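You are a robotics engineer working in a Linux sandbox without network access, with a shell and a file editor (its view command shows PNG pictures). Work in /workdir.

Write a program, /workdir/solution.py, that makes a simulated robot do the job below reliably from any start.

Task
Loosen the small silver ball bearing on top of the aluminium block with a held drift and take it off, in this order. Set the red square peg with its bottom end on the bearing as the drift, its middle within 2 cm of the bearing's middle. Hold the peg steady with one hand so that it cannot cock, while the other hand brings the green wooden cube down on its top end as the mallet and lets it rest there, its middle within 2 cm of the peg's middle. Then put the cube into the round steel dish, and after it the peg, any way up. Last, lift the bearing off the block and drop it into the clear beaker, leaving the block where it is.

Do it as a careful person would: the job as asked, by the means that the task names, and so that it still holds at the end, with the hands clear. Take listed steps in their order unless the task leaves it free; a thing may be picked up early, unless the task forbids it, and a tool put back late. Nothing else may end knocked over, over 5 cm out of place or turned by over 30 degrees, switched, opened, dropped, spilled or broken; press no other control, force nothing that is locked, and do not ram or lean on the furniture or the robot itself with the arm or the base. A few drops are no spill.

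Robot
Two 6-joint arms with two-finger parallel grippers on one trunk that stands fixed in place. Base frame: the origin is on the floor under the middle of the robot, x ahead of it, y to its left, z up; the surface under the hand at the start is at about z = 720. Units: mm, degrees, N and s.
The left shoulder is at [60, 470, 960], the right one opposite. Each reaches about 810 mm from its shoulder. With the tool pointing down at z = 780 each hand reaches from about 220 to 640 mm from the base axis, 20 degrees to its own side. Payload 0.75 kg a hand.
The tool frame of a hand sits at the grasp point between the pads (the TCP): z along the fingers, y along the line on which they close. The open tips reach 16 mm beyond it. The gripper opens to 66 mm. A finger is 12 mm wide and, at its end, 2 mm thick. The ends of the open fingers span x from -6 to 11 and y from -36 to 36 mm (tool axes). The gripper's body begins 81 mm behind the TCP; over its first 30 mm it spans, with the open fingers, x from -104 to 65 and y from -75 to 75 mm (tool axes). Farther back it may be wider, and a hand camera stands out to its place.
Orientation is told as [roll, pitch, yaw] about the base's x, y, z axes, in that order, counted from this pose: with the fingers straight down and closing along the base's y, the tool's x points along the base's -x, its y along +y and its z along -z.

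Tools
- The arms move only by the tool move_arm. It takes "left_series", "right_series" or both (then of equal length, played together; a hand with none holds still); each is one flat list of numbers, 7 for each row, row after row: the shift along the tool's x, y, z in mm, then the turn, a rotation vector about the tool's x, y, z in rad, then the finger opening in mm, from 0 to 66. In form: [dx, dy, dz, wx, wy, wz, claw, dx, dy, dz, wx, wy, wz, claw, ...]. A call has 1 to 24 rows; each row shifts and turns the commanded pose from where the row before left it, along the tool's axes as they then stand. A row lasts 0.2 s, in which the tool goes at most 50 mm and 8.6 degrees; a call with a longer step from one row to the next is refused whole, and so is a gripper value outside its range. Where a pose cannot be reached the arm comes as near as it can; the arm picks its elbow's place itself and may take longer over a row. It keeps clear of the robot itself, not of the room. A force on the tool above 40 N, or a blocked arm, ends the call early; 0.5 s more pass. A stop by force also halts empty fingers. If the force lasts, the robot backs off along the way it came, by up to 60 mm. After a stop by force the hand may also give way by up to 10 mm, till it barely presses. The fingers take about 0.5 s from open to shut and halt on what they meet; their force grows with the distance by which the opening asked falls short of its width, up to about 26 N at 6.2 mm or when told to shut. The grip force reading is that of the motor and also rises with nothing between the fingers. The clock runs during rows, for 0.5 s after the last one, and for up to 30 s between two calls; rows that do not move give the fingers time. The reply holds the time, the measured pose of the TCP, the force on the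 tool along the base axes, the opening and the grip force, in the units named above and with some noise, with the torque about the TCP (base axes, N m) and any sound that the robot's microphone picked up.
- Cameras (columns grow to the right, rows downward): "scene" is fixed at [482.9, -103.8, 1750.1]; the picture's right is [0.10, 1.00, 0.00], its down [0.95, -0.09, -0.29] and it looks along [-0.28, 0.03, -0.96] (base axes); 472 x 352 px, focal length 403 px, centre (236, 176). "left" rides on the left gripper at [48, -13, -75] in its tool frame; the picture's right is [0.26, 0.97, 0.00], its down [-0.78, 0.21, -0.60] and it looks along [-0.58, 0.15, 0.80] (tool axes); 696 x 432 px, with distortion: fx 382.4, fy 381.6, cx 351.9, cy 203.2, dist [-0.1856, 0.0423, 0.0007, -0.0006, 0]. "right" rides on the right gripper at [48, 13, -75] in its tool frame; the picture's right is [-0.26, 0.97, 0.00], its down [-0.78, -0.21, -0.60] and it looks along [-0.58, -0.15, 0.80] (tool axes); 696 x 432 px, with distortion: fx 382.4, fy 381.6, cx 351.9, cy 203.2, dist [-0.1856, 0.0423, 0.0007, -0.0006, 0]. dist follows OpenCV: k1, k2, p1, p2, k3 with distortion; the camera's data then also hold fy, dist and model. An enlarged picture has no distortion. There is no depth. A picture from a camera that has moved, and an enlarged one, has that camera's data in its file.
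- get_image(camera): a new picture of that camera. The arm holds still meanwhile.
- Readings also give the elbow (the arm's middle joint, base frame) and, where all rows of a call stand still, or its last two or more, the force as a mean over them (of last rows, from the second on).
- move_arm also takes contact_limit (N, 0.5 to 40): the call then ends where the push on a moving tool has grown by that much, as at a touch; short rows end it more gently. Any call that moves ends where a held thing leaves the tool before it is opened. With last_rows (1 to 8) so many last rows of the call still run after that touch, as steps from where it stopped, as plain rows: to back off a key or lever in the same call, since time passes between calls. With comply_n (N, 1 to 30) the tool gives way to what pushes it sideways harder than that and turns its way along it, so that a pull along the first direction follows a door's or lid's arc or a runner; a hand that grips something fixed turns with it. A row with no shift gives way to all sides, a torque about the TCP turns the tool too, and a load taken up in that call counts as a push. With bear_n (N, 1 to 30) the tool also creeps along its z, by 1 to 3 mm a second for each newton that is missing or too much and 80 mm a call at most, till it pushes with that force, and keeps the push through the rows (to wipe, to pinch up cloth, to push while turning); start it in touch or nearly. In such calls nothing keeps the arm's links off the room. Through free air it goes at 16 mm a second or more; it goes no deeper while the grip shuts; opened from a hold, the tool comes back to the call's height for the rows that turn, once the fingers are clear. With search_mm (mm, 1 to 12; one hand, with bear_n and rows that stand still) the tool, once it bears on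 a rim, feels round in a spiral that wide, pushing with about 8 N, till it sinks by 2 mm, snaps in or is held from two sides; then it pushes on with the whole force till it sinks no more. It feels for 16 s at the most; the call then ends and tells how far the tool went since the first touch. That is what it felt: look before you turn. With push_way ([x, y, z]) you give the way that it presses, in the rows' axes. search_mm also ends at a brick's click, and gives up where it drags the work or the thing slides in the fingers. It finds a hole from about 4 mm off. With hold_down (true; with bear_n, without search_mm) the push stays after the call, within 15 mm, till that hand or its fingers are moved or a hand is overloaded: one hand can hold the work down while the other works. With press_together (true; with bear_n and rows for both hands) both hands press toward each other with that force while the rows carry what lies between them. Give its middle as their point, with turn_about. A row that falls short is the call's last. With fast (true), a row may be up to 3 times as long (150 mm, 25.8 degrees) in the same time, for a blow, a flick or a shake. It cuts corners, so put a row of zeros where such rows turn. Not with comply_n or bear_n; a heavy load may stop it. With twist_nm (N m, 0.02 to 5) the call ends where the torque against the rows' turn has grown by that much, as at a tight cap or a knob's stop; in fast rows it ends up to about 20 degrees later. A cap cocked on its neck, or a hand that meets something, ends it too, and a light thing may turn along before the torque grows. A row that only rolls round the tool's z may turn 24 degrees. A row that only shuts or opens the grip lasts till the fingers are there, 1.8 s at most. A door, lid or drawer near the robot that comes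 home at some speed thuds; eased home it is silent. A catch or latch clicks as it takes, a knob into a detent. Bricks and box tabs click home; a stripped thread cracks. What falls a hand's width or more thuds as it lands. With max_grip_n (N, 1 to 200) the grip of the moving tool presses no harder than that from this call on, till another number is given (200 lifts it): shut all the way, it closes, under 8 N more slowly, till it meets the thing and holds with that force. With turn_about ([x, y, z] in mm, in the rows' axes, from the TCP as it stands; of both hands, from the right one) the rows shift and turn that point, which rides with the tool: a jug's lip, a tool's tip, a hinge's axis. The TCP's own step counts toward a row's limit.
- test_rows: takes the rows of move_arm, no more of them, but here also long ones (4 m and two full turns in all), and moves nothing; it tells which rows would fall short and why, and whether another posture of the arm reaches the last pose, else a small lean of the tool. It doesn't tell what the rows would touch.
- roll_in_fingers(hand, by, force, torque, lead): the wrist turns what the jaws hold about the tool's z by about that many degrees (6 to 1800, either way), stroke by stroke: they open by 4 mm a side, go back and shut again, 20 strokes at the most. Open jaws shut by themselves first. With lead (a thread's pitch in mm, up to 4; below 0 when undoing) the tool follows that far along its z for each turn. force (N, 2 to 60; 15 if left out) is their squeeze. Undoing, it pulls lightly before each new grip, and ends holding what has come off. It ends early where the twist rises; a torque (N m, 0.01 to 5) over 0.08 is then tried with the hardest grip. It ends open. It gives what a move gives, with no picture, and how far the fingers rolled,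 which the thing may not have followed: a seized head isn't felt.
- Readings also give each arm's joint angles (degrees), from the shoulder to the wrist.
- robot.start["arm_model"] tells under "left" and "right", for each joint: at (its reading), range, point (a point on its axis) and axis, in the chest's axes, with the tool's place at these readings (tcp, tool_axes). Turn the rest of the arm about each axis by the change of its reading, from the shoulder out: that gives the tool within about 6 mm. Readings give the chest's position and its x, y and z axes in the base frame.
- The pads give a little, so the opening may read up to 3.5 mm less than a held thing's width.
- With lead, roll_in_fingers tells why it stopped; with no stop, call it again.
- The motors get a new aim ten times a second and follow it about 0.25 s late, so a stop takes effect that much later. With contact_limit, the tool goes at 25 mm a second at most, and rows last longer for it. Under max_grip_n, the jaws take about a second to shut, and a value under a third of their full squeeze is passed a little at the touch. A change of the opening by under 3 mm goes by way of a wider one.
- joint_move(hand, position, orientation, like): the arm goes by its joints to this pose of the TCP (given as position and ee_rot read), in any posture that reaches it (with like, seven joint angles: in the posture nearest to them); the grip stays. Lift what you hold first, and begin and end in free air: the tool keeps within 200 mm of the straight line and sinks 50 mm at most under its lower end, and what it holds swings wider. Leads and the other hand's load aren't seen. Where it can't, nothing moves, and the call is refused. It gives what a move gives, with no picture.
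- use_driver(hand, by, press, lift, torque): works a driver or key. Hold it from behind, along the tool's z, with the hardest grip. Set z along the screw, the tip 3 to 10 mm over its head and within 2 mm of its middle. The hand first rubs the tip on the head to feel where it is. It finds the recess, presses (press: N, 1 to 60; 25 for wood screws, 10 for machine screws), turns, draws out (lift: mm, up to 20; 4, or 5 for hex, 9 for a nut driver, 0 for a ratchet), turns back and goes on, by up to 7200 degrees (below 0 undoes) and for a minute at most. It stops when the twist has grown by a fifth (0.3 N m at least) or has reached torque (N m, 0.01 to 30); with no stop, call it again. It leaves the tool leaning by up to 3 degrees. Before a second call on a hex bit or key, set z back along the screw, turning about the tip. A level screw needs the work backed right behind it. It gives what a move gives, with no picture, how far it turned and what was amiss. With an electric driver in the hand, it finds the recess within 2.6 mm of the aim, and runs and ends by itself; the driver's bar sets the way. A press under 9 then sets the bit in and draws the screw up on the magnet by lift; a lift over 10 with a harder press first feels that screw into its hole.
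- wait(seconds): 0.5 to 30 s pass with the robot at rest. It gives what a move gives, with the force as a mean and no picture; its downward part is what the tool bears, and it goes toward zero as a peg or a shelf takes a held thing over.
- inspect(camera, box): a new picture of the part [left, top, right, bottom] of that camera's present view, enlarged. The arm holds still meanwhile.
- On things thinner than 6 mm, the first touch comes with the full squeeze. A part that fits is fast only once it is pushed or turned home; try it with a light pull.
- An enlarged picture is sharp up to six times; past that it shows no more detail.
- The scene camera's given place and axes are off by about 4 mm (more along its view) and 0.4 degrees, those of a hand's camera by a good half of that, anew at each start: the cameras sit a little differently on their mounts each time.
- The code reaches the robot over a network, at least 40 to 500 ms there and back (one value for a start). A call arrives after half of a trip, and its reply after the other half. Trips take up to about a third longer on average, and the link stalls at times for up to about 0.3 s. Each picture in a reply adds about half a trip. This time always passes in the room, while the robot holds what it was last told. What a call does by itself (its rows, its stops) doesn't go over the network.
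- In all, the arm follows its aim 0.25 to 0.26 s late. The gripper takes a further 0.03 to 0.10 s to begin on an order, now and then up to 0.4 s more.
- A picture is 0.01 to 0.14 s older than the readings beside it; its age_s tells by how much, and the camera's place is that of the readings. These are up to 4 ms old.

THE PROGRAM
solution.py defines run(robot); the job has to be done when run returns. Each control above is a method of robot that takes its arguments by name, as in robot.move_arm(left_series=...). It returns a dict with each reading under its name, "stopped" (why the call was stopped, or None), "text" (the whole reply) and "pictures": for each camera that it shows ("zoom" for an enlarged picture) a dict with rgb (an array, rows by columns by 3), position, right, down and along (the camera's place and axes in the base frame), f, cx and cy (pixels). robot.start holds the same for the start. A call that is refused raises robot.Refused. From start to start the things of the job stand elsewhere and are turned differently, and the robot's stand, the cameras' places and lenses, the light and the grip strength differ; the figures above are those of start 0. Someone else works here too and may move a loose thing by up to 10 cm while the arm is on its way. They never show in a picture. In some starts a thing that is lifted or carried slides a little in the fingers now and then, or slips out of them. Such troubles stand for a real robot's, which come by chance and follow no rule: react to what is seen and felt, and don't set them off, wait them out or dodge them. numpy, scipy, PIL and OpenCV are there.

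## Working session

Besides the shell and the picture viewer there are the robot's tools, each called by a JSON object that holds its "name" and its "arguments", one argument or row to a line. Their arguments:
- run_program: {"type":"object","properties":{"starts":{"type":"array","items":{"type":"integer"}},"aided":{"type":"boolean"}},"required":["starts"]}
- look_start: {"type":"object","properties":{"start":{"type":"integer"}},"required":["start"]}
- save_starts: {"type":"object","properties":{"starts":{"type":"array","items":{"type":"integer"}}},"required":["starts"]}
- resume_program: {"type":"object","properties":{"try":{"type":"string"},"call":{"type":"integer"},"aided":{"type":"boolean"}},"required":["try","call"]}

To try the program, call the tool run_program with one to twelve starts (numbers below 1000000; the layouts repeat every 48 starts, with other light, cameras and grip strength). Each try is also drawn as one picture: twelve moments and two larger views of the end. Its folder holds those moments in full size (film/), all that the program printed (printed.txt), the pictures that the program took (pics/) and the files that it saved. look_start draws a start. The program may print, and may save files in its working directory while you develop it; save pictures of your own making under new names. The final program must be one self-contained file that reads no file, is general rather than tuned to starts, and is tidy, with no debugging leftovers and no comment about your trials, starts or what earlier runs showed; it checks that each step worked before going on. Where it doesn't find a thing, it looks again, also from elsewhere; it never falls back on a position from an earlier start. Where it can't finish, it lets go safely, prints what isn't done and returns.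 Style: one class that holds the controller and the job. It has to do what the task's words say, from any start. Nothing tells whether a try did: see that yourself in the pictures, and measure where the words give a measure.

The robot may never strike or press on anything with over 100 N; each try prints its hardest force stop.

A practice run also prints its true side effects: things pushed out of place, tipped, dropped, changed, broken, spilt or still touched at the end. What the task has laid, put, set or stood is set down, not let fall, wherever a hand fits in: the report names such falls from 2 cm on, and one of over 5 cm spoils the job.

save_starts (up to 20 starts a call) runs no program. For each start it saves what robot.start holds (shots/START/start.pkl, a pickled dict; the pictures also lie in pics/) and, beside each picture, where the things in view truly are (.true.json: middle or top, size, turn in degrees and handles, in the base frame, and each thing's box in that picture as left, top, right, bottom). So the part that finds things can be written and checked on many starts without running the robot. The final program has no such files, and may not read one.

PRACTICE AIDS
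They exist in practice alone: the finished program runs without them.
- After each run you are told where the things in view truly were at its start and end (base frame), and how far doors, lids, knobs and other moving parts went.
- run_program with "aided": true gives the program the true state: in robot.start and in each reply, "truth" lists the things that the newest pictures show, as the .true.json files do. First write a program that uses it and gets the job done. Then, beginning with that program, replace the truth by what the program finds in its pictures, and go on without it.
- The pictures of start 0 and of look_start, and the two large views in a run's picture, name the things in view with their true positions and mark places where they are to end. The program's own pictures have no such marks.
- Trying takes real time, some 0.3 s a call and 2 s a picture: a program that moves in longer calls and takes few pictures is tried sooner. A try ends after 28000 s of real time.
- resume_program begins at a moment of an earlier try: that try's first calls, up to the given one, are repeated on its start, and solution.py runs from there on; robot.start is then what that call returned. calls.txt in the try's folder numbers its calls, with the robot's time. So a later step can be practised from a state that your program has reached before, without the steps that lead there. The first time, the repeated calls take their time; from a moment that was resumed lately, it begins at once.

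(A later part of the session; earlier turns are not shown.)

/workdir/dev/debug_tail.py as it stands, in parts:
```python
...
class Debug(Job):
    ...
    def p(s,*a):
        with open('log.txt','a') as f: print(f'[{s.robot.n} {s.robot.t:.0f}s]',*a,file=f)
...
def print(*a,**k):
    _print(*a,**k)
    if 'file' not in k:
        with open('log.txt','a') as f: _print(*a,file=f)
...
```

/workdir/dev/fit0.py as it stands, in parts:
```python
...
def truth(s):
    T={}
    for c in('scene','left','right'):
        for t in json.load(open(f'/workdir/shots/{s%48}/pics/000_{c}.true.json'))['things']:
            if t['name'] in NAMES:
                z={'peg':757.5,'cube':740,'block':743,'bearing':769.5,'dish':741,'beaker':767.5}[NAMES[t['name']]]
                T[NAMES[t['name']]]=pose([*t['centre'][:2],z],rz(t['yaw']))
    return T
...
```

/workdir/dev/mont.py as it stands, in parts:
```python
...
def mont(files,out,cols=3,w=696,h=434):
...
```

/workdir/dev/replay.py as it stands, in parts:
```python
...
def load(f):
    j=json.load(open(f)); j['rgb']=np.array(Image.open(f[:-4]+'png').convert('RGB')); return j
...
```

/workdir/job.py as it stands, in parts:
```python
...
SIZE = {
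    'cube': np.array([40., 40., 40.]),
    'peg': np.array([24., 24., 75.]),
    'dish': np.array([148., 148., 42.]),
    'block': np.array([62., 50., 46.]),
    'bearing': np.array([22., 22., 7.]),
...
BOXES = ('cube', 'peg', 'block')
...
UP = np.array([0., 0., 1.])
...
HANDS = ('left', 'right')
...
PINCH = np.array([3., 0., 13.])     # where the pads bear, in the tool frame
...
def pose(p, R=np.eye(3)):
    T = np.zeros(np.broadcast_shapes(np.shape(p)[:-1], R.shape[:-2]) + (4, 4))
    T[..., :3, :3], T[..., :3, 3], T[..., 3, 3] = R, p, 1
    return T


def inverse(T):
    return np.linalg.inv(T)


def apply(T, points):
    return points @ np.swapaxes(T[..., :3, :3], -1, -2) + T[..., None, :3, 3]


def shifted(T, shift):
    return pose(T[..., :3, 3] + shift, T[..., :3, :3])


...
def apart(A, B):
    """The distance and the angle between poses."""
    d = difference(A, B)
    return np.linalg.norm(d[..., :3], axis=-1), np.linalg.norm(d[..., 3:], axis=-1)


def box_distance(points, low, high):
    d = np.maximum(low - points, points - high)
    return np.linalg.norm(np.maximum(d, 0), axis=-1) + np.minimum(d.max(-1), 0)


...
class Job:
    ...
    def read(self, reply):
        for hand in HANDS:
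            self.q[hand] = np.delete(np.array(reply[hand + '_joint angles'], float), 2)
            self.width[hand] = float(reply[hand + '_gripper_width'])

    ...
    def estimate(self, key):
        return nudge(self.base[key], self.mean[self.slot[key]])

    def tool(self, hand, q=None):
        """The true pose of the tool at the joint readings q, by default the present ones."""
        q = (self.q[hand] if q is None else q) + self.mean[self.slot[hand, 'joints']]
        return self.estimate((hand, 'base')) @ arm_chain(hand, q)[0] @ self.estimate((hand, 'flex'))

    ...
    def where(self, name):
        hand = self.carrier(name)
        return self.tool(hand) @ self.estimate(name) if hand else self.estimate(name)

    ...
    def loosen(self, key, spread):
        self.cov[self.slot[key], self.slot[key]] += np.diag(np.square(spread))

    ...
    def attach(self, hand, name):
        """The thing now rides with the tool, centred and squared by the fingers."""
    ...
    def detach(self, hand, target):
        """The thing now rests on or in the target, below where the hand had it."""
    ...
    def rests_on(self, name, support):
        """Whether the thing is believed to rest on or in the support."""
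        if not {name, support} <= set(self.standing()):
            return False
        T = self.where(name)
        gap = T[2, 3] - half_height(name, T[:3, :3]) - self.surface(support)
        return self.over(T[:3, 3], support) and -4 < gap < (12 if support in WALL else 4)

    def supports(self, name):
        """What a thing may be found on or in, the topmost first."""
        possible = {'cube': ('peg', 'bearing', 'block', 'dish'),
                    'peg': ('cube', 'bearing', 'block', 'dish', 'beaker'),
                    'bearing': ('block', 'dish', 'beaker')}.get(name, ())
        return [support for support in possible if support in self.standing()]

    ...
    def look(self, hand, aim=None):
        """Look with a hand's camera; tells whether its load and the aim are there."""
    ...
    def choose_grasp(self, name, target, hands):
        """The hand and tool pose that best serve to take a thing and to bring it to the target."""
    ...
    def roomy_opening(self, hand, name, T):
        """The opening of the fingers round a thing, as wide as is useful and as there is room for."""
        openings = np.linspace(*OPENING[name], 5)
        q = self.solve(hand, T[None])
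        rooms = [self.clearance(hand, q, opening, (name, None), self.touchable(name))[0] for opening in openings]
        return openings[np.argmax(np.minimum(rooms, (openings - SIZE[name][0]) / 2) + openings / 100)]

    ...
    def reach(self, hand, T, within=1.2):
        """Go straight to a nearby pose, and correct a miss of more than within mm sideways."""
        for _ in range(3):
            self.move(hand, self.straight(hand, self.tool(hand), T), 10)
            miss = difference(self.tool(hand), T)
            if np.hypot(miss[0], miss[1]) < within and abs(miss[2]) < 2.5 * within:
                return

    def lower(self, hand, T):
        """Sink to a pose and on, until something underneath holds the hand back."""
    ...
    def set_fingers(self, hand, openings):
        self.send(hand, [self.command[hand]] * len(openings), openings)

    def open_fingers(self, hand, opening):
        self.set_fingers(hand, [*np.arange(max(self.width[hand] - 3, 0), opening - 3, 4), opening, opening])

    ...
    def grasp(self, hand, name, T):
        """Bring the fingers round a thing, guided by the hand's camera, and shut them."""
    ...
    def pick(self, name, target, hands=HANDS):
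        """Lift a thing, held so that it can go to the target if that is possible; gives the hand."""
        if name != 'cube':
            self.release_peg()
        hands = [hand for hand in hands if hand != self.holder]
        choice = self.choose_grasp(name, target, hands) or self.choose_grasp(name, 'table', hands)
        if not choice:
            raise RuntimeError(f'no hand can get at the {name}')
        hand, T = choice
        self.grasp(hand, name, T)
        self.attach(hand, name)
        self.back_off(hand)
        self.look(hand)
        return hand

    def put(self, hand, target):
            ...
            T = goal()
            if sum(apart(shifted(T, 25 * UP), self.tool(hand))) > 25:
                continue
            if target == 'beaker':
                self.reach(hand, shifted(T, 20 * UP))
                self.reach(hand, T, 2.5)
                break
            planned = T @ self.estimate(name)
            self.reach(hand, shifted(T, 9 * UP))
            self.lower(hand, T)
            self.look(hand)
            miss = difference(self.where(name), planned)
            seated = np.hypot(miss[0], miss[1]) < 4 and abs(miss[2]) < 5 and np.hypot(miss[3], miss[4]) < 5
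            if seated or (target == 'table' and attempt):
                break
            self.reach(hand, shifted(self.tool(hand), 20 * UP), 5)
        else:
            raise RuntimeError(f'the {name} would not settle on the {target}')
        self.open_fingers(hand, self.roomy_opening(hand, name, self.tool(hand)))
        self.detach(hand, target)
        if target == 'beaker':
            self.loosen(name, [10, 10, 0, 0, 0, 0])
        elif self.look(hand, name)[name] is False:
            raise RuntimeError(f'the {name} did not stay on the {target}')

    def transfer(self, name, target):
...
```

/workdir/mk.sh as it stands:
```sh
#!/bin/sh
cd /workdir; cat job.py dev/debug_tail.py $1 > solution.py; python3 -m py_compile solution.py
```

```bash
cd /workdir && python3 - <<'E'
s=open('job.py').read()
def rep(a,b,n=1):
    global s
    assert s.count(a)==n,(a,s.count(a))
    s=s.replace(a,b)
rep("""        choice = self.choose_grasp(name, target, hands) or self.choose_grasp(name, 'table', hands)
        if not choice:
            raise RuntimeError(f'no hand can get at the {name}')
        hand, T = choice
        self.grasp(hand, name, T)
        self.attach(hand, name)
        self.back_off(hand)
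        self.look(hand)
        return hand
""","""        support = next((other for other in self.supports(name) if self.rests_on(name, other)), 'table')
        for tries_left in (2, 1, 0):
            choice = self.choose_grasp(name, target, hands) or self.choose_grasp(name, 'table', hands)
            if not choice:
                raise RuntimeError(f'no hand can get at the {name}')
            hand, T = choice
            self.grasp(hand, name, T)
            place = self.where(name)
            self.attach(hand, name)
            grip = self.estimate(name)
            self.back_off(hand)
            self.look(hand)
            if not tries_left or not self.slipping(hand, grip):
                return hand
            print(f'The {name} has slid to the fingertips; taking it anew.')
            self.set_down(hand, place @ inverse(self.estimate(name)))
            self.let_go(hand, support)
            hands = [hand]

    def slipping(self, hand, first_grip):
        \"\"\"Whether the hand's load has slid so far that the pads are near its edge.\"\"\"
        name = self.load[hand]
        grip, half = self.estimate(name), SIZE[name] / 2
        depth = -box_distance(apply(inverse(grip), PINCH[None])[0], -half, half)
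        return name in BOXES and apart(grip, first_grip)[0] > 5 and depth < 9

    def set_down(self, hand, T):
        self.reach(hand, shifted(T, 9 * UP))
        self.lower(hand, T)
        self.look(hand)

    def let_go(self, hand, target):
        \"\"\"Open the fingers, and see that the load stays where it was set down.\"\"\"
        name = self.load[hand]
        self.open_fingers(hand, self.roomy_opening(hand, name, self.tool(hand)))
        self.detach(hand, target)
        if target == 'beaker':
            self.loosen(name, [10, 10, 0, 0, 0, 0])
        elif self.look(hand, name)[name] is False:
            raise RuntimeError(f'the {name} did not stay on the {target}')
""")
rep("""            self.reach(hand, shifted(T, 9 * UP))
            self.lower(hand, T)
            self.look(hand)
            miss""","""            self.set_down(hand, T)
            miss""")
rep("""            raise RuntimeError(f'the {name} would not settle on the {target}')
        self.open_fingers(hand, self.roomy_opening(hand, name, self.tool(hand)))
        self.detach(hand, target)
        if target == 'beaker':
            self.loosen(name, [10, 10, 0, 0, 0, 0])
        elif self.look(hand, name)[name] is False:
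            raise RuntimeError(f'the {name} did not stay on the {target}')
""","""            raise RuntimeError(f'the {name} would not settle on the {target}')
        self.let_go(hand, target)
""")
open('job.py','w').write(s)
E
cat > dev/mkslide.py <<'E'
import sys; sys.path[:0]=['/workdir','/workdir/dev']
from fit0 import truth
plan={}
for a in sys.argv[1:]:
    k,*rest=a.split('/'); p=truth(int(k)%48)['cube'][:2,3]; plan[(round(p[0]),round(p[1]))]={tuple(r.split(':')[:2]):float(r.split(':')[2]) for r in rest}
open('/workdir/dev/fault_tail.py','w').write(f'''
PLAN={plan!r}
_Debug=Debug
class Debug(_Debug):
    fault=None; armed=None
    def survey(s):
        super().survey()
        if s.fault is None:
            c=s.where('cube')[:2,3]; s.fault=PLAN[min(PLAN,key=lambda k:np.linalg.norm(c-k))]
    def pick(s,name,target,hands=HANDS):
        s.armed=s.fault.pop((name,target),None); return super().pick(name,target,hands)
    def back_off(s,hand):
        if s.armed and s.load[hand]:
            name=s.load[hand]; s.load[hand]=None; left,s.armed=s.armed,None
            d=SIZE[name][2 if name=='peg' else 0]/2+s.tool(hand)[2,3]-(s.tool(hand)@pose(PINCH))[2,3]+(s.tool(hand)@s.estimate(name))[2,3]-s.tool(hand)[2,3]-left
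            w=SIZE[name][0]; s.open_fingers(hand,w+10); s.reach(hand,shifted(s.tool(hand),d*UP)); s.set_fingers(hand,[w+6,w+2,w-2,w-6,0,0]); s.load[hand]=name; print('SLIDE',name,round(d))
        super().back_off(hand)
''')
E
export OMP_NUM_THREADS=1 OPENBLAS_NUM_THREADS=1; python3 dev/mkslide.py 245/peg:bearing:6/cube:peg:6/cube:dish:6/peg:dish:6 246/peg:bearing:4/cube:peg:4/cube:dish:4/peg:dish:4 247/peg:bearing:13/cube:peg:11/cube:dish:11/peg:dish:11 248/peg:bearing:7/cube:peg:7/cube:dish:7/peg:dish:7; ./mk.sh dev/fault_tail.py; cd dev; python3 tplan.py "[5]" | cut -c1-260; grep -A4 "GRASP right cube" ../runs/018_start170/log.txt | head -0; grep "grip\|GRASP" ../runs/018_start170/log.txt | sed 's/|.*grip/ grip/' | cut -c1-90 | sed -n 7,13p
```

```text
5 pe:r10/23/0.0 >bea:r10/67/0.0 pe:l-65/17/0.6 cu:r10/28/0.0 >peg:r10/20/0.0 cu:r5/22/0.1 >dis:r5/10/0.0 pe:r5/41/0.0 >dis:r5/17/0.0 be:l25/54/0.1 >bea:l-0/7/0.0 d6 7.4m 47 27s [54. 34.]  
[61 133s] GRASP right cube [ 503.4 -310.5  747. ] tilt 25 q [ 11.  40.  98.  34.  41. -99.
[71 152s] look r   grip [11.2 -0.3 31.9][-143.9]
[75 161s] look r peg  grip [11.2 -0.3 31.6][-144.4]
[77 166s] look r peg  grip [11.  -0.2 31.5][-142.1]
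[83 177s] look r   grip [11.  -0.2 31.5][-141.5]
[88 186s] GRASP right cube [470.3 -52.4 884.5] tilt 25 q [ 39.  44.  58.  20.  68. -66.]
[100 209s] look r   grip [ 3.6  0.1 15.9][-155.8]
```

{"name": "run_program", "arguments": {
  "starts": [245,246,247,248],
  "aided": true
}}

```text
start 245: the program ran to its end; ended at 623 s after 288 calls; force stops 0; side effects: none; picture: runs/028_start245/film.png
truly, at the start (base frame, mm): square peg middle [310.0, 21.0, 757.0], turned -155.0 degrees; ball bearing middle [420.0, -50.0, 769.0], turned -90.0 degrees; wooden cube middle [401.0, -190.0, 740.0], turned 82.0 degrees; steel parts dish middle [271.0, -101.0, 741.0], turned 3.0 degrees; lab beaker middle [410.0, 180.0, 767.0], turned -134.0 degrees; aluminium block middle [420.0, -50.0, 743.0], turned -90.0 degrees
truly, at the end (base frame, mm): square peg middle [259.0, -77.0, 771.0], turned -61.0 degrees; wooden cube middle [285.0, -119.0, 754.0], turned 119.0 degrees; steel parts dish middle [271.0, -101.0, 741.0], turned 3.0 degrees; lab beaker middle [410.0, 180.0, 767.0], turned -134.0 degrees; log book middle [458.0, 810.0, 1060.0], turned -88.0 degrees; video lead middle [616.0, 457.0, 755.0]; computer tower middle [460.0, 812.0, 888.0], turned -90.0 degrees
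SLIDE peg 26
The peg has slid to the fingertips; taking it anew.
SLIDE cube 21
The cube has slid to the fingertips; taking it anew.
SLIDE cube 10
The cube has slid to the fingertips; taking it anew.
SLIDE peg 28
The peg has slid to the fingertips; taking it anew.
The job is done.

start 246: the program ran to its end; ended at 651 s after 295 calls; force stops 0; side effects: none; picture: runs/028_start246/film.png
truly, at the start (base frame, mm): square peg middle [463.0, 65.0, 757.0], turned 77.0 degrees; ball bearing middle [420.0, 0.0, 769.0], turned -90.0 degrees; wooden cube middle [435.0, -226.0, 740.0], turned 140.0 degrees; steel parts dish middle [286.0, -146.0, 741.0], turned -146.0 degrees; lab beaker middle [342.0, 237.0, 767.0], turned -155.0 degrees; aluminium block middle [420.0, 0.0, 743.0], turned -90.0 degrees
truly, at the end (base frame, mm): square peg middle [309.0, -158.0, 771.0], turned 150.0 degrees; ball bearing middle [339.0, 236.0, 727.0], turned -90.0 degrees; wooden cube middle [265.0, -132.0, 754.0], turned 150.0 degrees; steel parts dish middle [286.0, -146.0, 741.0], turned -146.0 degrees; lab beaker middle [342.0, 237.0, 767.0], turned -155.0 degrees; video lead middle [616.0, 507.0, 755.0]; log book middle [458.0, 860.0, 1060.0], turned -88.0 degrees
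SLIDE peg 30
The peg has slid to the fingertips; taking it anew.
SLIDE cube 22
The cube has slid to the fingertips; taking it anew.
SLIDE cube 21
The cube has slid to the fingertips; taking it anew.
SLIDE peg 32
The peg has slid to the fingertips; taking it anew.
The job is done.

start 247: the program ran to its end; ended at 495 s after 267 calls; force stops 0; side effects: none; picture: runs/028_start247/film.png
truly, at the start (base frame, mm): square peg middle [495.0, 132.0, 757.0], turned 99.0 degrees; ball bearing middle [370.0, -50.0, 769.0], turned -90.0 degrees; wooden cube middle [452.0, -83.0, 740.0], turned 49.0 degrees; steel parts dish middle [331.0, -254.0, 741.0], turned -40.0 degrees; lab beaker middle [216.0, 125.0, 767.0], turned 75.0 degrees; aluminium block middle [370.0, -50.0, 743.0], turned -90.0 degrees
truly, at the end (base frame, mm): square peg middle [311.0, -265.0, 771.0], turned 120.0 degrees; ball bearing middle [211.0, 132.0, 727.0], turned -70.0 degrees; wooden cube middle [352.0, -241.0, 754.0], turned 30.0 degrees; steel parts dish middle [331.0, -254.0, 741.0], turned -40.0 degrees; lab beaker middle [216.0, 125.0, 767.0], turned 75.0 degrees; log book middle [408.0, 810.0, 1060.0], turned -88.0 degrees; video lead middle [566.0, 458.0, 755.0]; computer tower middle [410.0, 812.0, 888.0], turned -90.0 degrees
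Setback: the right camera does not see the cube in its place.
SLIDE peg 22
SLIDE cube 15
SLIDE cube 5
SLIDE peg 23
The job is done.

start 248: the program ran to its end; ended at 529 s after 277 calls; force stops 0; side effects: none; picture: runs/028_start248/film.png
truly, at the start (base frame, mm): square peg middle [417.0, 28.0, 757.0], turned -51.0 degrees; ball bearing middle [370.0, -50.0, 769.0], turned -90.0 degrees; wooden cube middle [499.0, -169.0, 740.0], turned -87.0 degrees; steel parts dish middle [286.0, -264.0, 741.0], turned 94.0 degrees; lab beaker middle [391.0, 145.0, 767.0], turned -63.0 degrees; aluminium block middle [370.0, -50.0, 743.0], turned -90.0 degrees; keyboard middle [650.0, 190.0, 733.0], turned -87.0 degrees
truly, at the end (base frame, mm): square peg middle [300.0, -284.0, 771.0], turned 30.0 degrees; ball bearing middle [390.0, 143.0, 727.0], turned -91.0 degrees; wooden cube middle [277.0, -240.0, 754.0], turned -61.0 degrees; steel parts dish middle [286.0, -264.0, 741.0], turned 94.0 degrees; lab beaker middle [391.0, 145.0, 767.0], turned -63.0 degrees; log book middle [408.0, 810.0, 1060.0], turned -88.0 degrees; video lead middle [566.0, 457.0, 755.0]; computer tower middle [410.0, 812.0, 888.0], turned -90.0 degrees
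SLIDE peg 28
SLIDE cube 19
The cube has slid to the fingertips; taking it anew.
SLIDE cube 21
The cube has slid to the fingertips; taking it anew.
SLIDE peg 26
The peg has slid to the fingertips; taking it anew.
The job is done.
```

```bash
cd /workdir && tail -16 runs/028_start245/log.txt | cut -c1-200; grep -B7 -A2 Setback runs/028_start247/log.txt | cut -c1-160; python3 - <<'E'
import sys,glob; sys.path.insert(0,'/workdir/dev')
import cv2; from mont import mont
P=sorted(glob.glob('/workdir/runs/028_start245/pics/*.png'))
print([p.split('/')[-1] for p in P[-14:]])
F=cv2.imread('/workdir/runs/028_start245/film.png')[600:,:640,::-1].copy()
mont([cv2.imread(p)[...,::-1].copy() for p in (P[-11],P[-10],P[-3])]+[F],'/workdir/dev/m2.png',4,472,330)
E
```

```text
[256 563s] look l bearing | fing 0.89/1, bear 0.78/2, bloc 0.81/1 |  pe[-4  3  1] be[-6  5  0] cu[-4  3  0] 
[259 568s] look l bearing | fing 0.93/0, bear 0.74/1, bloc 0.82/0 |  pe[-4  3  1] be[-6  5  0] cu[-4  3  0] 
[261 572s] look l bearing | fing 0.94/0, bear 0.74/1, bloc 0.70/0 |  pe[-4  3  1] be[-6  5  0] cu[-4  3  0] 
[265 582s]   lower 4 [-0.2  0.5 -0.6  0.2  0.  -0. ] [3.5, -3.7, -0.5]
[266 585s]   width 20.8 force 32.2
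[268 588s] look l  | bloc 0.78/0 |  pe[-4  3  1] be[-6  5  1] cu[-4  3  0] grip [ 4.   0.  14.5][-159.8]
[268 588s] PUT left bearing beaker
[271 595s] look l beaker | beak 0.70/0 |  pe[-4  3  1] be[-8  6  1]t20 cu[-4  3  0] grip [ 4.   0.  14.5][-159.8]
[273 599s] look l beaker | beak 0.71/1 |  pe[-4  3  1] be[-8  6  1]t20 cu[-4  3  0] grip [ 4.1  0.  14.5][-159.8]
[276 607s]   off [ -0.8  -0.  -39.9] {'bearing': ([409.0, 178.0, 833.0], 20), 'beaker': ([410.0, 180.0, 767.0], 0)}
[280 618s] beaker change 0.233 med 0.017
[286 618s] beaker change 0.232 med 0.016
[287 618s] look l  | fing 0.65/0, bloc 0.82/1, beak 0.63/1 |  pe[-4  3  1] cu[-4  3  0] 
[288 618s] look r  | fing 0.91/0, bloc 0.78/1, beak! 0.51/0 |  pe[-4  3  1] cu[-4  3  0] 
The job is done.
[288 618s] cpu 67 offsets [ 0.5  0.1 -0.3 -3.4  3.9 -3.2] [-0.5 -0.3  0.1  3.3  0.7  2.8]
[19 4s] look l  | fing 0.64/1, cube 0.82/13, peg 0.86/2, bloc 0.71/2 |  pe[  2 -10   1] be[ 3 -9  1] cu[ 2 -9  0] 
[20 4s] look r  | fing 0.89/0, cube 0.84/11, peg 0.86/2, dish! 0.52/1, bloc 0.75/1 |  pe[ 2 -5  0] be[ 3 -5  1] cu[ 3 -4  0] 
[20 4s] GRASP right cube [456.2 -88.4 747. ] tilt 5 q [46. 56. 61. -6. 66. 87.]
[25 29s] look r cube | fing 0.90/0, cube! 0.00/1, cube! 0.82/45 |  pe[ 2 -5  0] be[ 3 -5  1] cu[  9 -61   0] 
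[35 32s] find scene cube False [0, 0, 0, 0, 0, 0]
[35 32s] glance cube! 0.00/0, cube! 0.00/0, peg 0.88/2, dish 0.63/3, beak 0.56/2
[36 32s] look r cube | fing 0.83/0, cube! 0.14/28, bloc 0.65/4, bear 0.71/2, cube! 0.82/43 |  pe[ 4 -4  1] be[ 6 -3  1] cu[ 11 -60   0] 
Setback: the right camera does not see the cube in its place.
[43 51s] find scene cube [450.7 -29.5 740. ] [0.86]
[47 51s] look l  | fing! 0.60/0, cube 0.83/4, peg 0.85/1, bloc 0.71/1 |  pe[ 4 -4  1] be[ 6 -4  1] cu[ 5 -4  0] 
['297_left.png', '304_left.png', '307_scene.png', '308_left.png', '310_left.png', '317_zoom.png', '318_zoom.png', '319_zoom.png', '320_zoom.png', '321_zoom.png', '322_zoom.png', '323_zoom.png', '324_left.png', '325_right.png']
```

View /workdir/dev/m2.png

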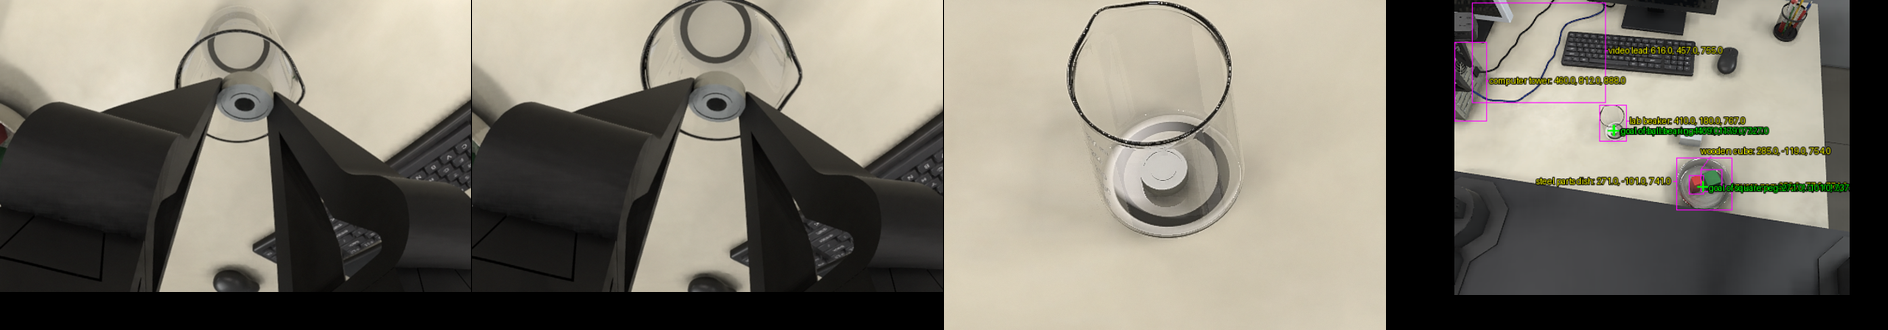

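```bash
cd /workdir && cp job.py dev/job_v11.py && cp job.py solution.py && wc -l solution.py && export OMP_NUM_THREADS=1 OPENBLAS_NUM_THREADS=1 && cd dev && timeout 500 python3 tplan.py "[5]" | tail -20
```

```text
1649 solution.py
5 pe:r10/23/0.0 >bea:r10/67/0.0 pe:l-65/17/0.6 cu:r10/28/0.0 >peg:r10/20/0.0 cu:r5/22/0.1 >dis:r5/10/0.0 pe:r5/41/0.0 >dis:r5/17/0.0 be:l25/54/0.1 >bea:l-0/7/0.0 d6 7.4m 47 31s [54. 34.]  
```

```bash
cd /workdir && sed -n 1,420p solution.py
```

```text
"""Loosen a bearing with a held peg and a cube, then clear all three away.

Lengths are in mm, angles in degrees, and poses are 4 x 4 matrices. The things
are found by fitting their outlines to the pictures. One Kalman filter takes in
every fit and keeps the poses of the things together with the errors of the
joint readings and of the cameras' mounts. Grasps, goals and routes are chosen
from many candidates, by reach and by clearance.
"""
import itertools
from contextlib import contextmanager
from types import SimpleNamespace

import cv2
import numpy as np
from scipy.spatial.distance import cdist
from scipy.spatial.transform import Rotation

# The things, in the order in which they are best recognised.
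SIZE = {
    'cube': np.array([40., 40., 40.]),
    'peg': np.array([24., 24., 75.]),
    'dish': np.array([148., 148., 42.]),
    'block': np.array([62., 50., 46.]),
    'bearing': np.array([22., 22., 7.]),
    'beaker': np.array([71., 71., 95.]),
}
BOXES = ('cube', 'peg', 'block')
APPARENT = {'cube': 0.975, 'peg': 0.987, 'block': 0.992, 'bearing': 0.98}   # size in pictures
WALL = {'dish': (60., 75.), 'beaker': (32., 40.)}   # inner and outer radius
FLOOR = {'dish': 14., 'beaker': 4.}                 # height of the floor inside
TABLE = 720.
UP = np.array([0., 0., 1.])

# Boxes that the arms keep out of, by their low and high corners.
PLINTH = np.array([[-400., -700., 0.], [180., 700., 830.]])
MONITOR = np.array([[760., -900., 0.], [1200., 900., 1300.]])
TOWER = np.array([[200., 630., 0.], [900., 1000., 1070.]])
DESK_CLUTTER = np.array([[580., -900., 0.], [1200., 900., 760.]])

# The arms and grippers.
HANDS = ('left', 'right')
OTHER = {'left': 'right', 'right': 'left'}
SIDE = {'left': -1, 'right': 1}
UPPER_ARM, UPPER_ARM_BEND, FOREARM, WRIST = 305.94, 11.31, 300., 199.8
JOINT_RANGE = np.array([[-175, -104, 2, -175, -105, -175],
                        [175, 70, 178, 175, 126, 175]])
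TOOL_DOWN = np.diag([-1., 1., -1.])
WIDE_OPEN = 66.
PINCH = np.array([3., 0., 13.])     # where the pads bear, in the tool frame
TIP_X, TIP_Z = (-1.7, 7.9), 17.06   # the edge of a fingertip
OPENING = {'cube': (52., 66.), 'peg': (36., 56.), 'bearing': (30., 38.)}    # least and best

# How far the readings of an arm may be off: shifts and turns, or joint by joint.
ARM_ERRORS = {'base': [4, 1.5, 2, 0.1, 0.1, 0.3], 'joints': [0.6, 0.5, 0.5, 1.8, 1.8, 2.8],
              'flex': [1, 1, 1, 0.3, 0.3, 0.3], 'mount': [2, 2, 3.5, 0.35, 0.35, 0.35]}

# Kinds of edge in a picture; a faint one helps a fit, but need not show.
RED, GREEN, DARK, BRIGHT, PLAIN, FAINT, LINE = range(7)
FAIR_FIT = {'dish': 0.38, 'beaker': 0.42, 'fingers': 0.5, 'bearing': 0.5, **dict.fromkeys(BOXES, 0.5)}
GOOD_FIT, SURE_FIT = 0.6, 0.75
STILL = [0.2, 0.2, 0, 0, 0, 0.2]    # how far a thing at rest may stray between two looks


# ------------------------------------------------------------------ geometry

def unit(v):
    return v / np.maximum(np.linalg.norm(v, axis=-1, keepdims=True), 1e-9)


def turn(axis, degrees):
    """Rotation matrices about x, y or z (axis 0, 1 or 2)."""
    a = np.radians(degrees)
    i, j = (axis + 1) % 3, (axis + 2) % 3
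    R = np.zeros(np.shape(a) + (3, 3))
    R[..., axis, axis] = 1
    R[..., i, i] = R[..., j, j] = np.cos(a)
    R[..., j, i], R[..., i, j] = np.sin(a), -np.sin(a)
    return R


def pose(p, R=np.eye(3)):
    T = np.zeros(np.broadcast_shapes(np.shape(p)[:-1], R.shape[:-2]) + (4, 4))
    T[..., :3, :3], T[..., :3, 3], T[..., 3, 3] = R, p, 1
    return T


def inverse(T):
    return np.linalg.inv(T)


def apply(T, points):
    return points @ np.swapaxes(T[..., :3, :3], -1, -2) + T[..., None, :3, 3]


def shifted(T, shift):
    return pose(T[..., :3, 3] + shift, T[..., :3, :3])


def nudge(T, v):
    """T shifted by v[:3] and turned about its own origin by v[3:]."""
    R = Rotation.from_rotvec(v[3:], degrees=True).as_matrix()
    return pose(T[:3, 3] + v[:3], R @ T[:3, :3])


def difference(A, B):
    """The nudge that takes pose B to pose A."""
    R = Rotation.from_matrix(A[..., :3, :3] @ np.swapaxes(B[..., :3, :3], -1, -2))
    return np.concatenate([A[..., :3, 3] - B[..., :3, 3], R.as_rotvec(degrees=True)], -1)


def apart(A, B):
    """The distance and the angle between poses."""
    d = difference(A, B)
    return np.linalg.norm(d[..., :3], axis=-1), np.linalg.norm(d[..., 3:], axis=-1)


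def box_distance(points, low, high):
    d = np.maximum(low - points, points - high)
    return np.linalg.norm(np.maximum(d, 0), axis=-1) + np.minimum(d.max(-1), 0)


def shortfall(value, least, good):
    """A cost: 0 from good upwards, 1 at least, infinite below or for NaN."""
    return np.where(value >= least, np.maximum((good - value) / (good - least), 0) ** 2, np.inf)


def half_height(name, R):
    return np.abs(R[..., 2, :]) @ SIZE[name] / 2


def lies(name, R):
    """Whether this is the peg on its side."""
    return name == 'peg' and abs(R[2, 2]) < 0.7


def levelled(name, R):
    """The orientation nearest to R in which the thing can rest."""
    if lies(name, R):
        return turn(2, np.degrees(np.arctan2(R[1, 2], R[0, 2]))) @ turn(1, 90)
    if name == 'bearing':
        return turn(0, 180 * (R[2, 2] < 0))
    x = R[:, 1 if abs(R[2, 0]) > 0.7 else 0]
    return turn(2, np.degrees(np.arctan2(x[1], x[0])))


def resting_orientations(name, step):
    """The different ways in which a thing can rest, about step degrees apart."""
    if name == 'bearing':
        return turn(0, np.array([0, 180]))
    upright = turn(2, np.arange(0, {'cube': 90, 'peg': 90, 'block': 180}.get(name, 1), step))
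    if name != 'peg':
        return upright
    return np.concatenate([upright, turn(2, np.arange(0, 180, step)) @ turn(1, 90)])


# ------------------------------------------------------------------ the arms

def shoulder(hand):
    return np.array([60., -470. * SIDE[hand], 960.])


def arm_chain(hand, q):
    """The tool's pose, the elbow and the wrist for joint angles q."""
    s = SIDE[hand]
    waist = turn(2, s * q[..., 0])
    elbow = shoulder(hand) + UPPER_ARM * (waist @ turn(1, q[..., 1] + UPPER_ARM_BEND))[..., 2]
    forearm = waist @ turn(1, q[..., 1] + q[..., 2])
    wrist = elbow + FOREARM * forearm[..., 2]
    R = forearm @ turn(2, s * q[..., 3]) @ turn(1, q[..., 4]) @ turn(2, s * q[..., 5])
    return pose(wrist + WRIST * R[..., 2], R), elbow, wrist


def arm_joints(hand, T):
    """Joint angles for tool poses, elbow up and wrist bent down; NaN out of reach."""
    s = SIDE[hand]
    x, y, z = np.moveaxis(T[..., :3, 3] - WRIST * T[..., :3, 2] - shoulder(hand), -1, 0)
    cos = (x * x + y * y + z * z - UPPER_ARM ** 2 - FOREARM ** 2) / (2 * UPPER_ARM * FOREARM)
    bend = np.arccos(np.where(np.abs(cos) <= 1, cos, np.nan))
    lean = (np.arctan2(np.hypot(x, y), z)
            - np.arctan2(FOREARM * np.sin(bend), UPPER_ARM + FOREARM * cos))
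    waist, lean, bend = np.degrees([np.arctan2(y, x), lean, bend])
    M = np.swapaxes(turn(2, waist) @ turn(1, lean + bend), -1, -2) @ T[..., :3, :3]
    twist, flex, roll = np.degrees([np.arctan2(M[..., 1, 2], M[..., 0, 2]),
                                    np.arccos(np.clip(M[..., 2, 2], -1, 1)),
                                    np.arctan2(M[..., 2, 1], -M[..., 2, 0])])
    return np.stack([s * waist, lean - UPPER_ARM_BEND, bend + UPPER_ARM_BEND,
                     s * twist, flex, s * roll], -1)


def strain(q):
    """The cost of a posture near a joint's end, a stretched elbow or a straight wrist."""
    room = np.minimum(q - JOINT_RANGE[0], JOINT_RANGE[1] - q).min(-1)
    return (shortfall(room, 6, 22) + 2 * shortfall(q[..., 2], 40, 62)
            + 2 * shortfall(q[..., 4], 16, 36) + shortfall(-np.abs(q[..., 3]), -135, -60))


def joint_lag(hand, q):
    """How far each joint sags under the arm's weight, and its band of friction."""
    tool, elbow, wrist = arm_chain(hand, q)
    outward = turn(2, SIDE[hand] * q[0])[:, 0] / 1000
    upper, fore, tip = np.diff([shoulder(hand), elbow, wrist, tool[:3, 3]], axis=0) @ outward
    sag = np.array([0, 3.85 * upper + 2.6 * fore + 0.4 * tip, 1.15 * fore + 0.4 * tip,
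                    0, 0.5 * tip, 0])
    return sag, np.array([0.15, 0.25 + 0.62 * abs(sag[1]), 0.45, 0.2, 0.22, 0.19])


def lookout(hand, y=470):
    """A tool pose high at the hand's own side, its camera facing the middle of the table."""
    return pose([330, -y * SIDE[hand], 1040], turn(2, 70 * SIDE[hand]) @ turn(1, -y / 30) @ TOOL_DOWN)


def backed_off(T):
    """The pose from which a grasp at T is approached."""
    return T @ pose([6, 0, -48])


def finger_spheres(opening):
    """Spheres (x, y, z, radius) that fill the two fingers, in the tool frame."""
    spheres = []
    for back in (2, 6, 11, 17, 24, 33, 43, 55, 68):
        thick = 3 + 0.3 * back
        y = opening / 2 + 0.095 * back + thick / 2
        low, high = TIP_X[0] - 0.35 * back, TIP_X[1] + 0.21 * back
        for x, s in itertools.product(np.linspace(low + thick / 2, high - thick / 2, 3), (-1, 1)):
            spheres.append([x, s * y, TIP_Z - back, 0.6 * thick])
    return np.array(spheres)


def body_spheres(hand):
    """Spheres that fill the gripper's rail, camera, bracket and wrist."""
    rail = [[x, y, -84, 17] for x in (-8, 15) for y in (-62, -37, -12, 12, 37, 62)]
    camera = [[55, 13 * SIDE[hand], -80, 15], [35, 6 * SIDE[hand], -83, 9]]
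    bracket = [[-50, 0, -120, 16], [-75, 0, -117, 28], [-97, 0, -110, 27]]
    wrist = [[-8, 0, -115, 34], [0, 0, -160, 40], [0, 0, -200, 34]]
    return np.array(rail + camera + bracket + wrist, float)


def load_spheres(name, grip):
    """Spheres that line a thing whose pose in the tool frame is grip."""
    spans = [np.linspace(-1, 1, int(size // 16) + 2) * (size / 2 - 3) for size in SIZE[name]]
    centres = apply(grip, np.array(list(itertools.product(*spans))))
    return np.column_stack([centres, np.full(len(centres), 4.)])


# ---------------------------------------------------------- edges in pictures

def ring_outline(radius, z, count, kind):
    out = turn(2, np.arange(count) * 360 / count)
    return out[..., 0] * radius + z * UP, out[..., 1], out[..., 0], np.full(count, kind)


def straight_outline(start, along, steps, normal, kind):
    n = len(steps)
    return (start + np.outer(steps, along), np.tile(along, (n, 1)),
            np.tile(normal, (n, 1)), np.full(n, kind))


def box_outline(name, eye):
    """The silhouette and the creases of a box with slightly rounded edges."""
    rounding, axes, parts = 1.4, np.eye(3), []
    half = SIZE[name] / 2 - rounding
    for a, s, t in itertools.product(range(3), (-1, 1), (-1, 1)):
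        first, second = s * axes[a - 1], t * axes[a - 2]
        middle = half * (first + second)
        sight = unit((eye - middle) * (1 - axes[a]))
        facing = sight @ first, sight @ second
        if min(facing) > 0.2:
            normal, kind = unit(first + second), FAINT
        elif min(facing) <= 0 < max(facing):
            normal = (facing[1] * first - facing[0] * second) * np.sign(facing[1] - facing[0])
            kind = {'peg': RED, 'cube': GREEN, 'block': PLAIN}[name]
        else:
            continue
        if name == 'block' and a != 2:
            kind = PLAIN if middle[2] > 0 else FAINT    # its sides mirror the table
        steps = np.linspace(-1, 1, max(6, int(half[a] / 2.5))) * (half[a] - 1.5)
        parts.append(straight_outline(middle + rounding * normal, axes[a], steps, normal, kind))
    return parts


def finger_outline(opening):
    """The edges of the fingers that their own hand's camera sees."""
    parts = []
    for s in (-1, 1):
        far = np.array([TIP_X[0], s * opening / 2, TIP_Z])
        near = np.array([TIP_X[1], s * (opening / 2 + 3), TIP_Z])
        parts += [
            straight_outline(far, [-0.352, s * 0.095, -1], np.linspace(3, 45, 15), [-1, -s, 0], DARK),
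            straight_outline(far, [1, 0, 0], np.linspace(1.5, 8, 8), UP, DARK),
            straight_outline(near, [0.211, s * 0.399, -1], np.linspace(3, 33, 12), [1, s, 0], DARK)]
    return parts


def outline(name, eye, opening):
    """Points on the edges seen from eye, with their directions, outward normals and kinds."""
    if name in BOXES:
        parts = box_outline(name, eye)
    elif name == 'bearing':
        bore = [ring_outline(3.9, 3.5, 20, DARK)] if eye[2] > 0 else []     # it shows from one side only
        parts = bore + [ring_outline(10.9, 3.3 * np.sign(eye[2]), 24, PLAIN)]
    elif name == 'dish':
        parts = [ring_outline(74, 20, 48, DARK), ring_outline(63.5, -10, 32, BRIGHT)]
    elif name == 'beaker':
        parts = [ring_outline(34.2, 46.5, 48, LINE), ring_outline(26.6, -46, 16, LINE)]
    else:
        parts = finger_outline(opening)
    points, *rest = [np.concatenate(column) for column in zip(*parts)]
    return [points * APPARENT.get(name, 1), *rest]


def project(view, points):
    """The pixels of points given in the camera's frame."""
    xy = points[..., :2] / np.maximum(points[..., 2:], 1)
    r2 = np.minimum(np.sum(xy ** 2, -1, keepdims=True), 4)
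    k1, k2, p1, p2, _ = view.dist
    tangential = np.array([p2, p1])
    xy = xy * (1 + k1 * r2 + k2 * r2 ** 2 + 2 * (xy @ tangential)[..., None]) + r2 * tangential
    return xy * view.focal + view.centre


def in_picture(view, points):
    pixels = project(view, points)
    return (points[..., 2] > 20) & np.all((pixels > 4) & (pixels < view.size - 5), -1)


def balanced(view):
    """The picture's colours relative to those of the white table."""
    if 'balanced' not in view.cache:
        rgb = view.rgb.astype(np.float32)
        grey = rgb.mean(2)
        white = np.median(rgb[grey >= np.percentile(grey, 75)], axis=0)
        view.cache['balanced'] = rgb / np.maximum(white, 110)
    return view.cache['balanced']


def colours(view, points, blur):
    """The balanced colours at points given in the camera's frame."""
    x, y = np.clip(project(view, points), 0, view.size - 1).astype(int).T
    return cv2.GaussianBlur(balanced(view), (0, 0), blur)[y, x]


def plausible(view, name, T):
    """Whether the colour fits a thing at T from the camera: metal is bright, and the block bluish."""
    points = apply(T, ring_outline(SIZE[name][1] / 3, SIZE[name][2] / 2, 12, PLAIN)[0])
    red, _, blue = np.median(colours(view, points, 1), axis=0)
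    return {'block': red > 0.55 and blue - red > 0.04, 'bearing': red > 0.5}.get(name, True)


def slopes(view, blur):
    """Gradients of brightness, blue, red and green, and the curvature of brightness."""
    blur = round(blur * 4) / 4
    if blur not in view.cache:
        r, g, b = cv2.split(balanced(view))
        grey = (r + g + b) / 3
        channels = np.dstack([grey, 2 * (b - r), 1.5 * (r - grey), 1.9 * (g - grey) / (grey + 0.3)])
        gy, gx = np.gradient(2.5 * blur * cv2.GaussianBlur(channels, (0, 0), blur), axis=(0, 1))
        xy, xx = np.gradient(blur * gx[..., 0])
        view.cache[blur] = gx, gy, np.dstack([xx, xy, np.gradient(blur * gy[..., 0], axis=0)])
    return view.cache[blur]


def edge_strength(gx, gy, curvature, nx, ny, kind):
    """How strongly the picture shows an edge of that kind with the outward normal (nx, ny)."""
    if kind == LINE:
        xx, xy, yy = np.moveaxis(curvature, -1, 0)
        across = nx * nx * xx + 2 * nx * ny * xy + ny * ny * yy
        along = xx + yy - across
    else:
        channels = {RED: [2], GREEN: [3], DARK: [0], BRIGHT: [0]}.get(kind, [0, 1])
        outward = [nx * gx[..., c] + ny * gy[..., c] for c in channels]
        sideways = [ny * gx[..., c] - nx * gy[..., c] for c in channels]
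        if kind in (PLAIN, FAINT):
            across, along = np.hypot(*outward), np.hypot(*sideways)
        else:
            across, along = outward[0] * (1 if kind == DARK else -1), sideways[0]
    return np.maximum(across - 0.7 * np.abs(along), 0)


def sweep(view, edges, reach, count):
    """The best scores and shifts, within reach pixels, of an outline laid over the picture."""
    blur = round(float(np.clip(0.8 * edges.scale, 0.75, 3)) * 2) / 2
    total = np.zeros((2 * reach + 1, 2 * reach + 1), np.float32)
    sectors = np.round(np.arctan2(*edges.normals.T[::-1]) * 8 / np.pi).astype(int) % 16
    counted = edges.kinds != FAINT
    for (x, y), sector, kind in zip(np.round(edges.pixels[counted]).astype(int),
                                    sectors[counted], edges.kinds[counted]):
        key = blur, kind, sector % 8 if kind in (PLAIN, LINE) else sector
        if key not in view.cache:
            nx, ny = turn(2, sector * 22.5)[:2, 0].tolist()
            strength = edge_strength(*slopes(view, blur), nx, ny, kind)
            view.cache[key] = strength / (strength + 0.12)
        top, left = max(y - reach, 0), max(x - reach, 0)
        patch = view.cache[key][top:y + reach + 1, left:x + reach + 1]
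        top, left = top - y + reach, left - x + reach
        total[top:top + patch.shape[0], left:left + patch.shape[1]] += patch
    peaks = np.argwhere(total == cv2.dilate(total, np.ones((7, 7), np.uint8)))
    peaks = peaks[np.argsort(-total[tuple(peaks.T)])[:count]]
    return [(total[tuple(p)] / (counted.sum() + 4), p[::-1] - reach) for p in peaks]


def nearest_edges(view, edges, reach):
    """For each outline point, the offset along its normal to an edge, and that edge's clarity."""
    steps = np.arange(-reach, reach + 0.1, 0.5)
    grid = (edges.pixels[:, None] + steps[:, None] * edges.normals[:, None]).astype(np.float32)
    strength = np.zeros(grid.shape[:2])
    for kind in np.unique(edges.kinds):
        rows = edges.kinds == kind
        blur = np.clip(edges.scale, 0.75, 3) if kind == LINE else 1
        samples = [cv2.remap(image, grid[rows], None, cv2.INTER_LINEAR) for image in slopes(view, blur)]
        strength[rows] = edge_strength(*samples, *edges.normals[rows].T[..., None], kind)
    peak = np.zeros(strength.shape)
    a, b, c = strength[:, :-2], strength[:, 1:-1], strength[:, 2:]
    peak[:, 1:-1] = b * ((b >= a) & (b >= c))
    k = np.clip((peak * np.exp(-0.5 * (steps / reach) ** 2)).argmax(1), 1, len(steps) - 2)
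    a, b, c = (strength[np.arange(len(k)), k + i] for i in (-1, 0, 1))
    offsets = steps[k] + np.clip(0.25 * (a - c) / np.minimum(a - 2 * b + c, -1e-6), -0.5, 0.5)
    best = peak[np.arange(len(k)), k]
    return offsets, best ** 2 / (best ** 2 + 0.04 ** 2)
```

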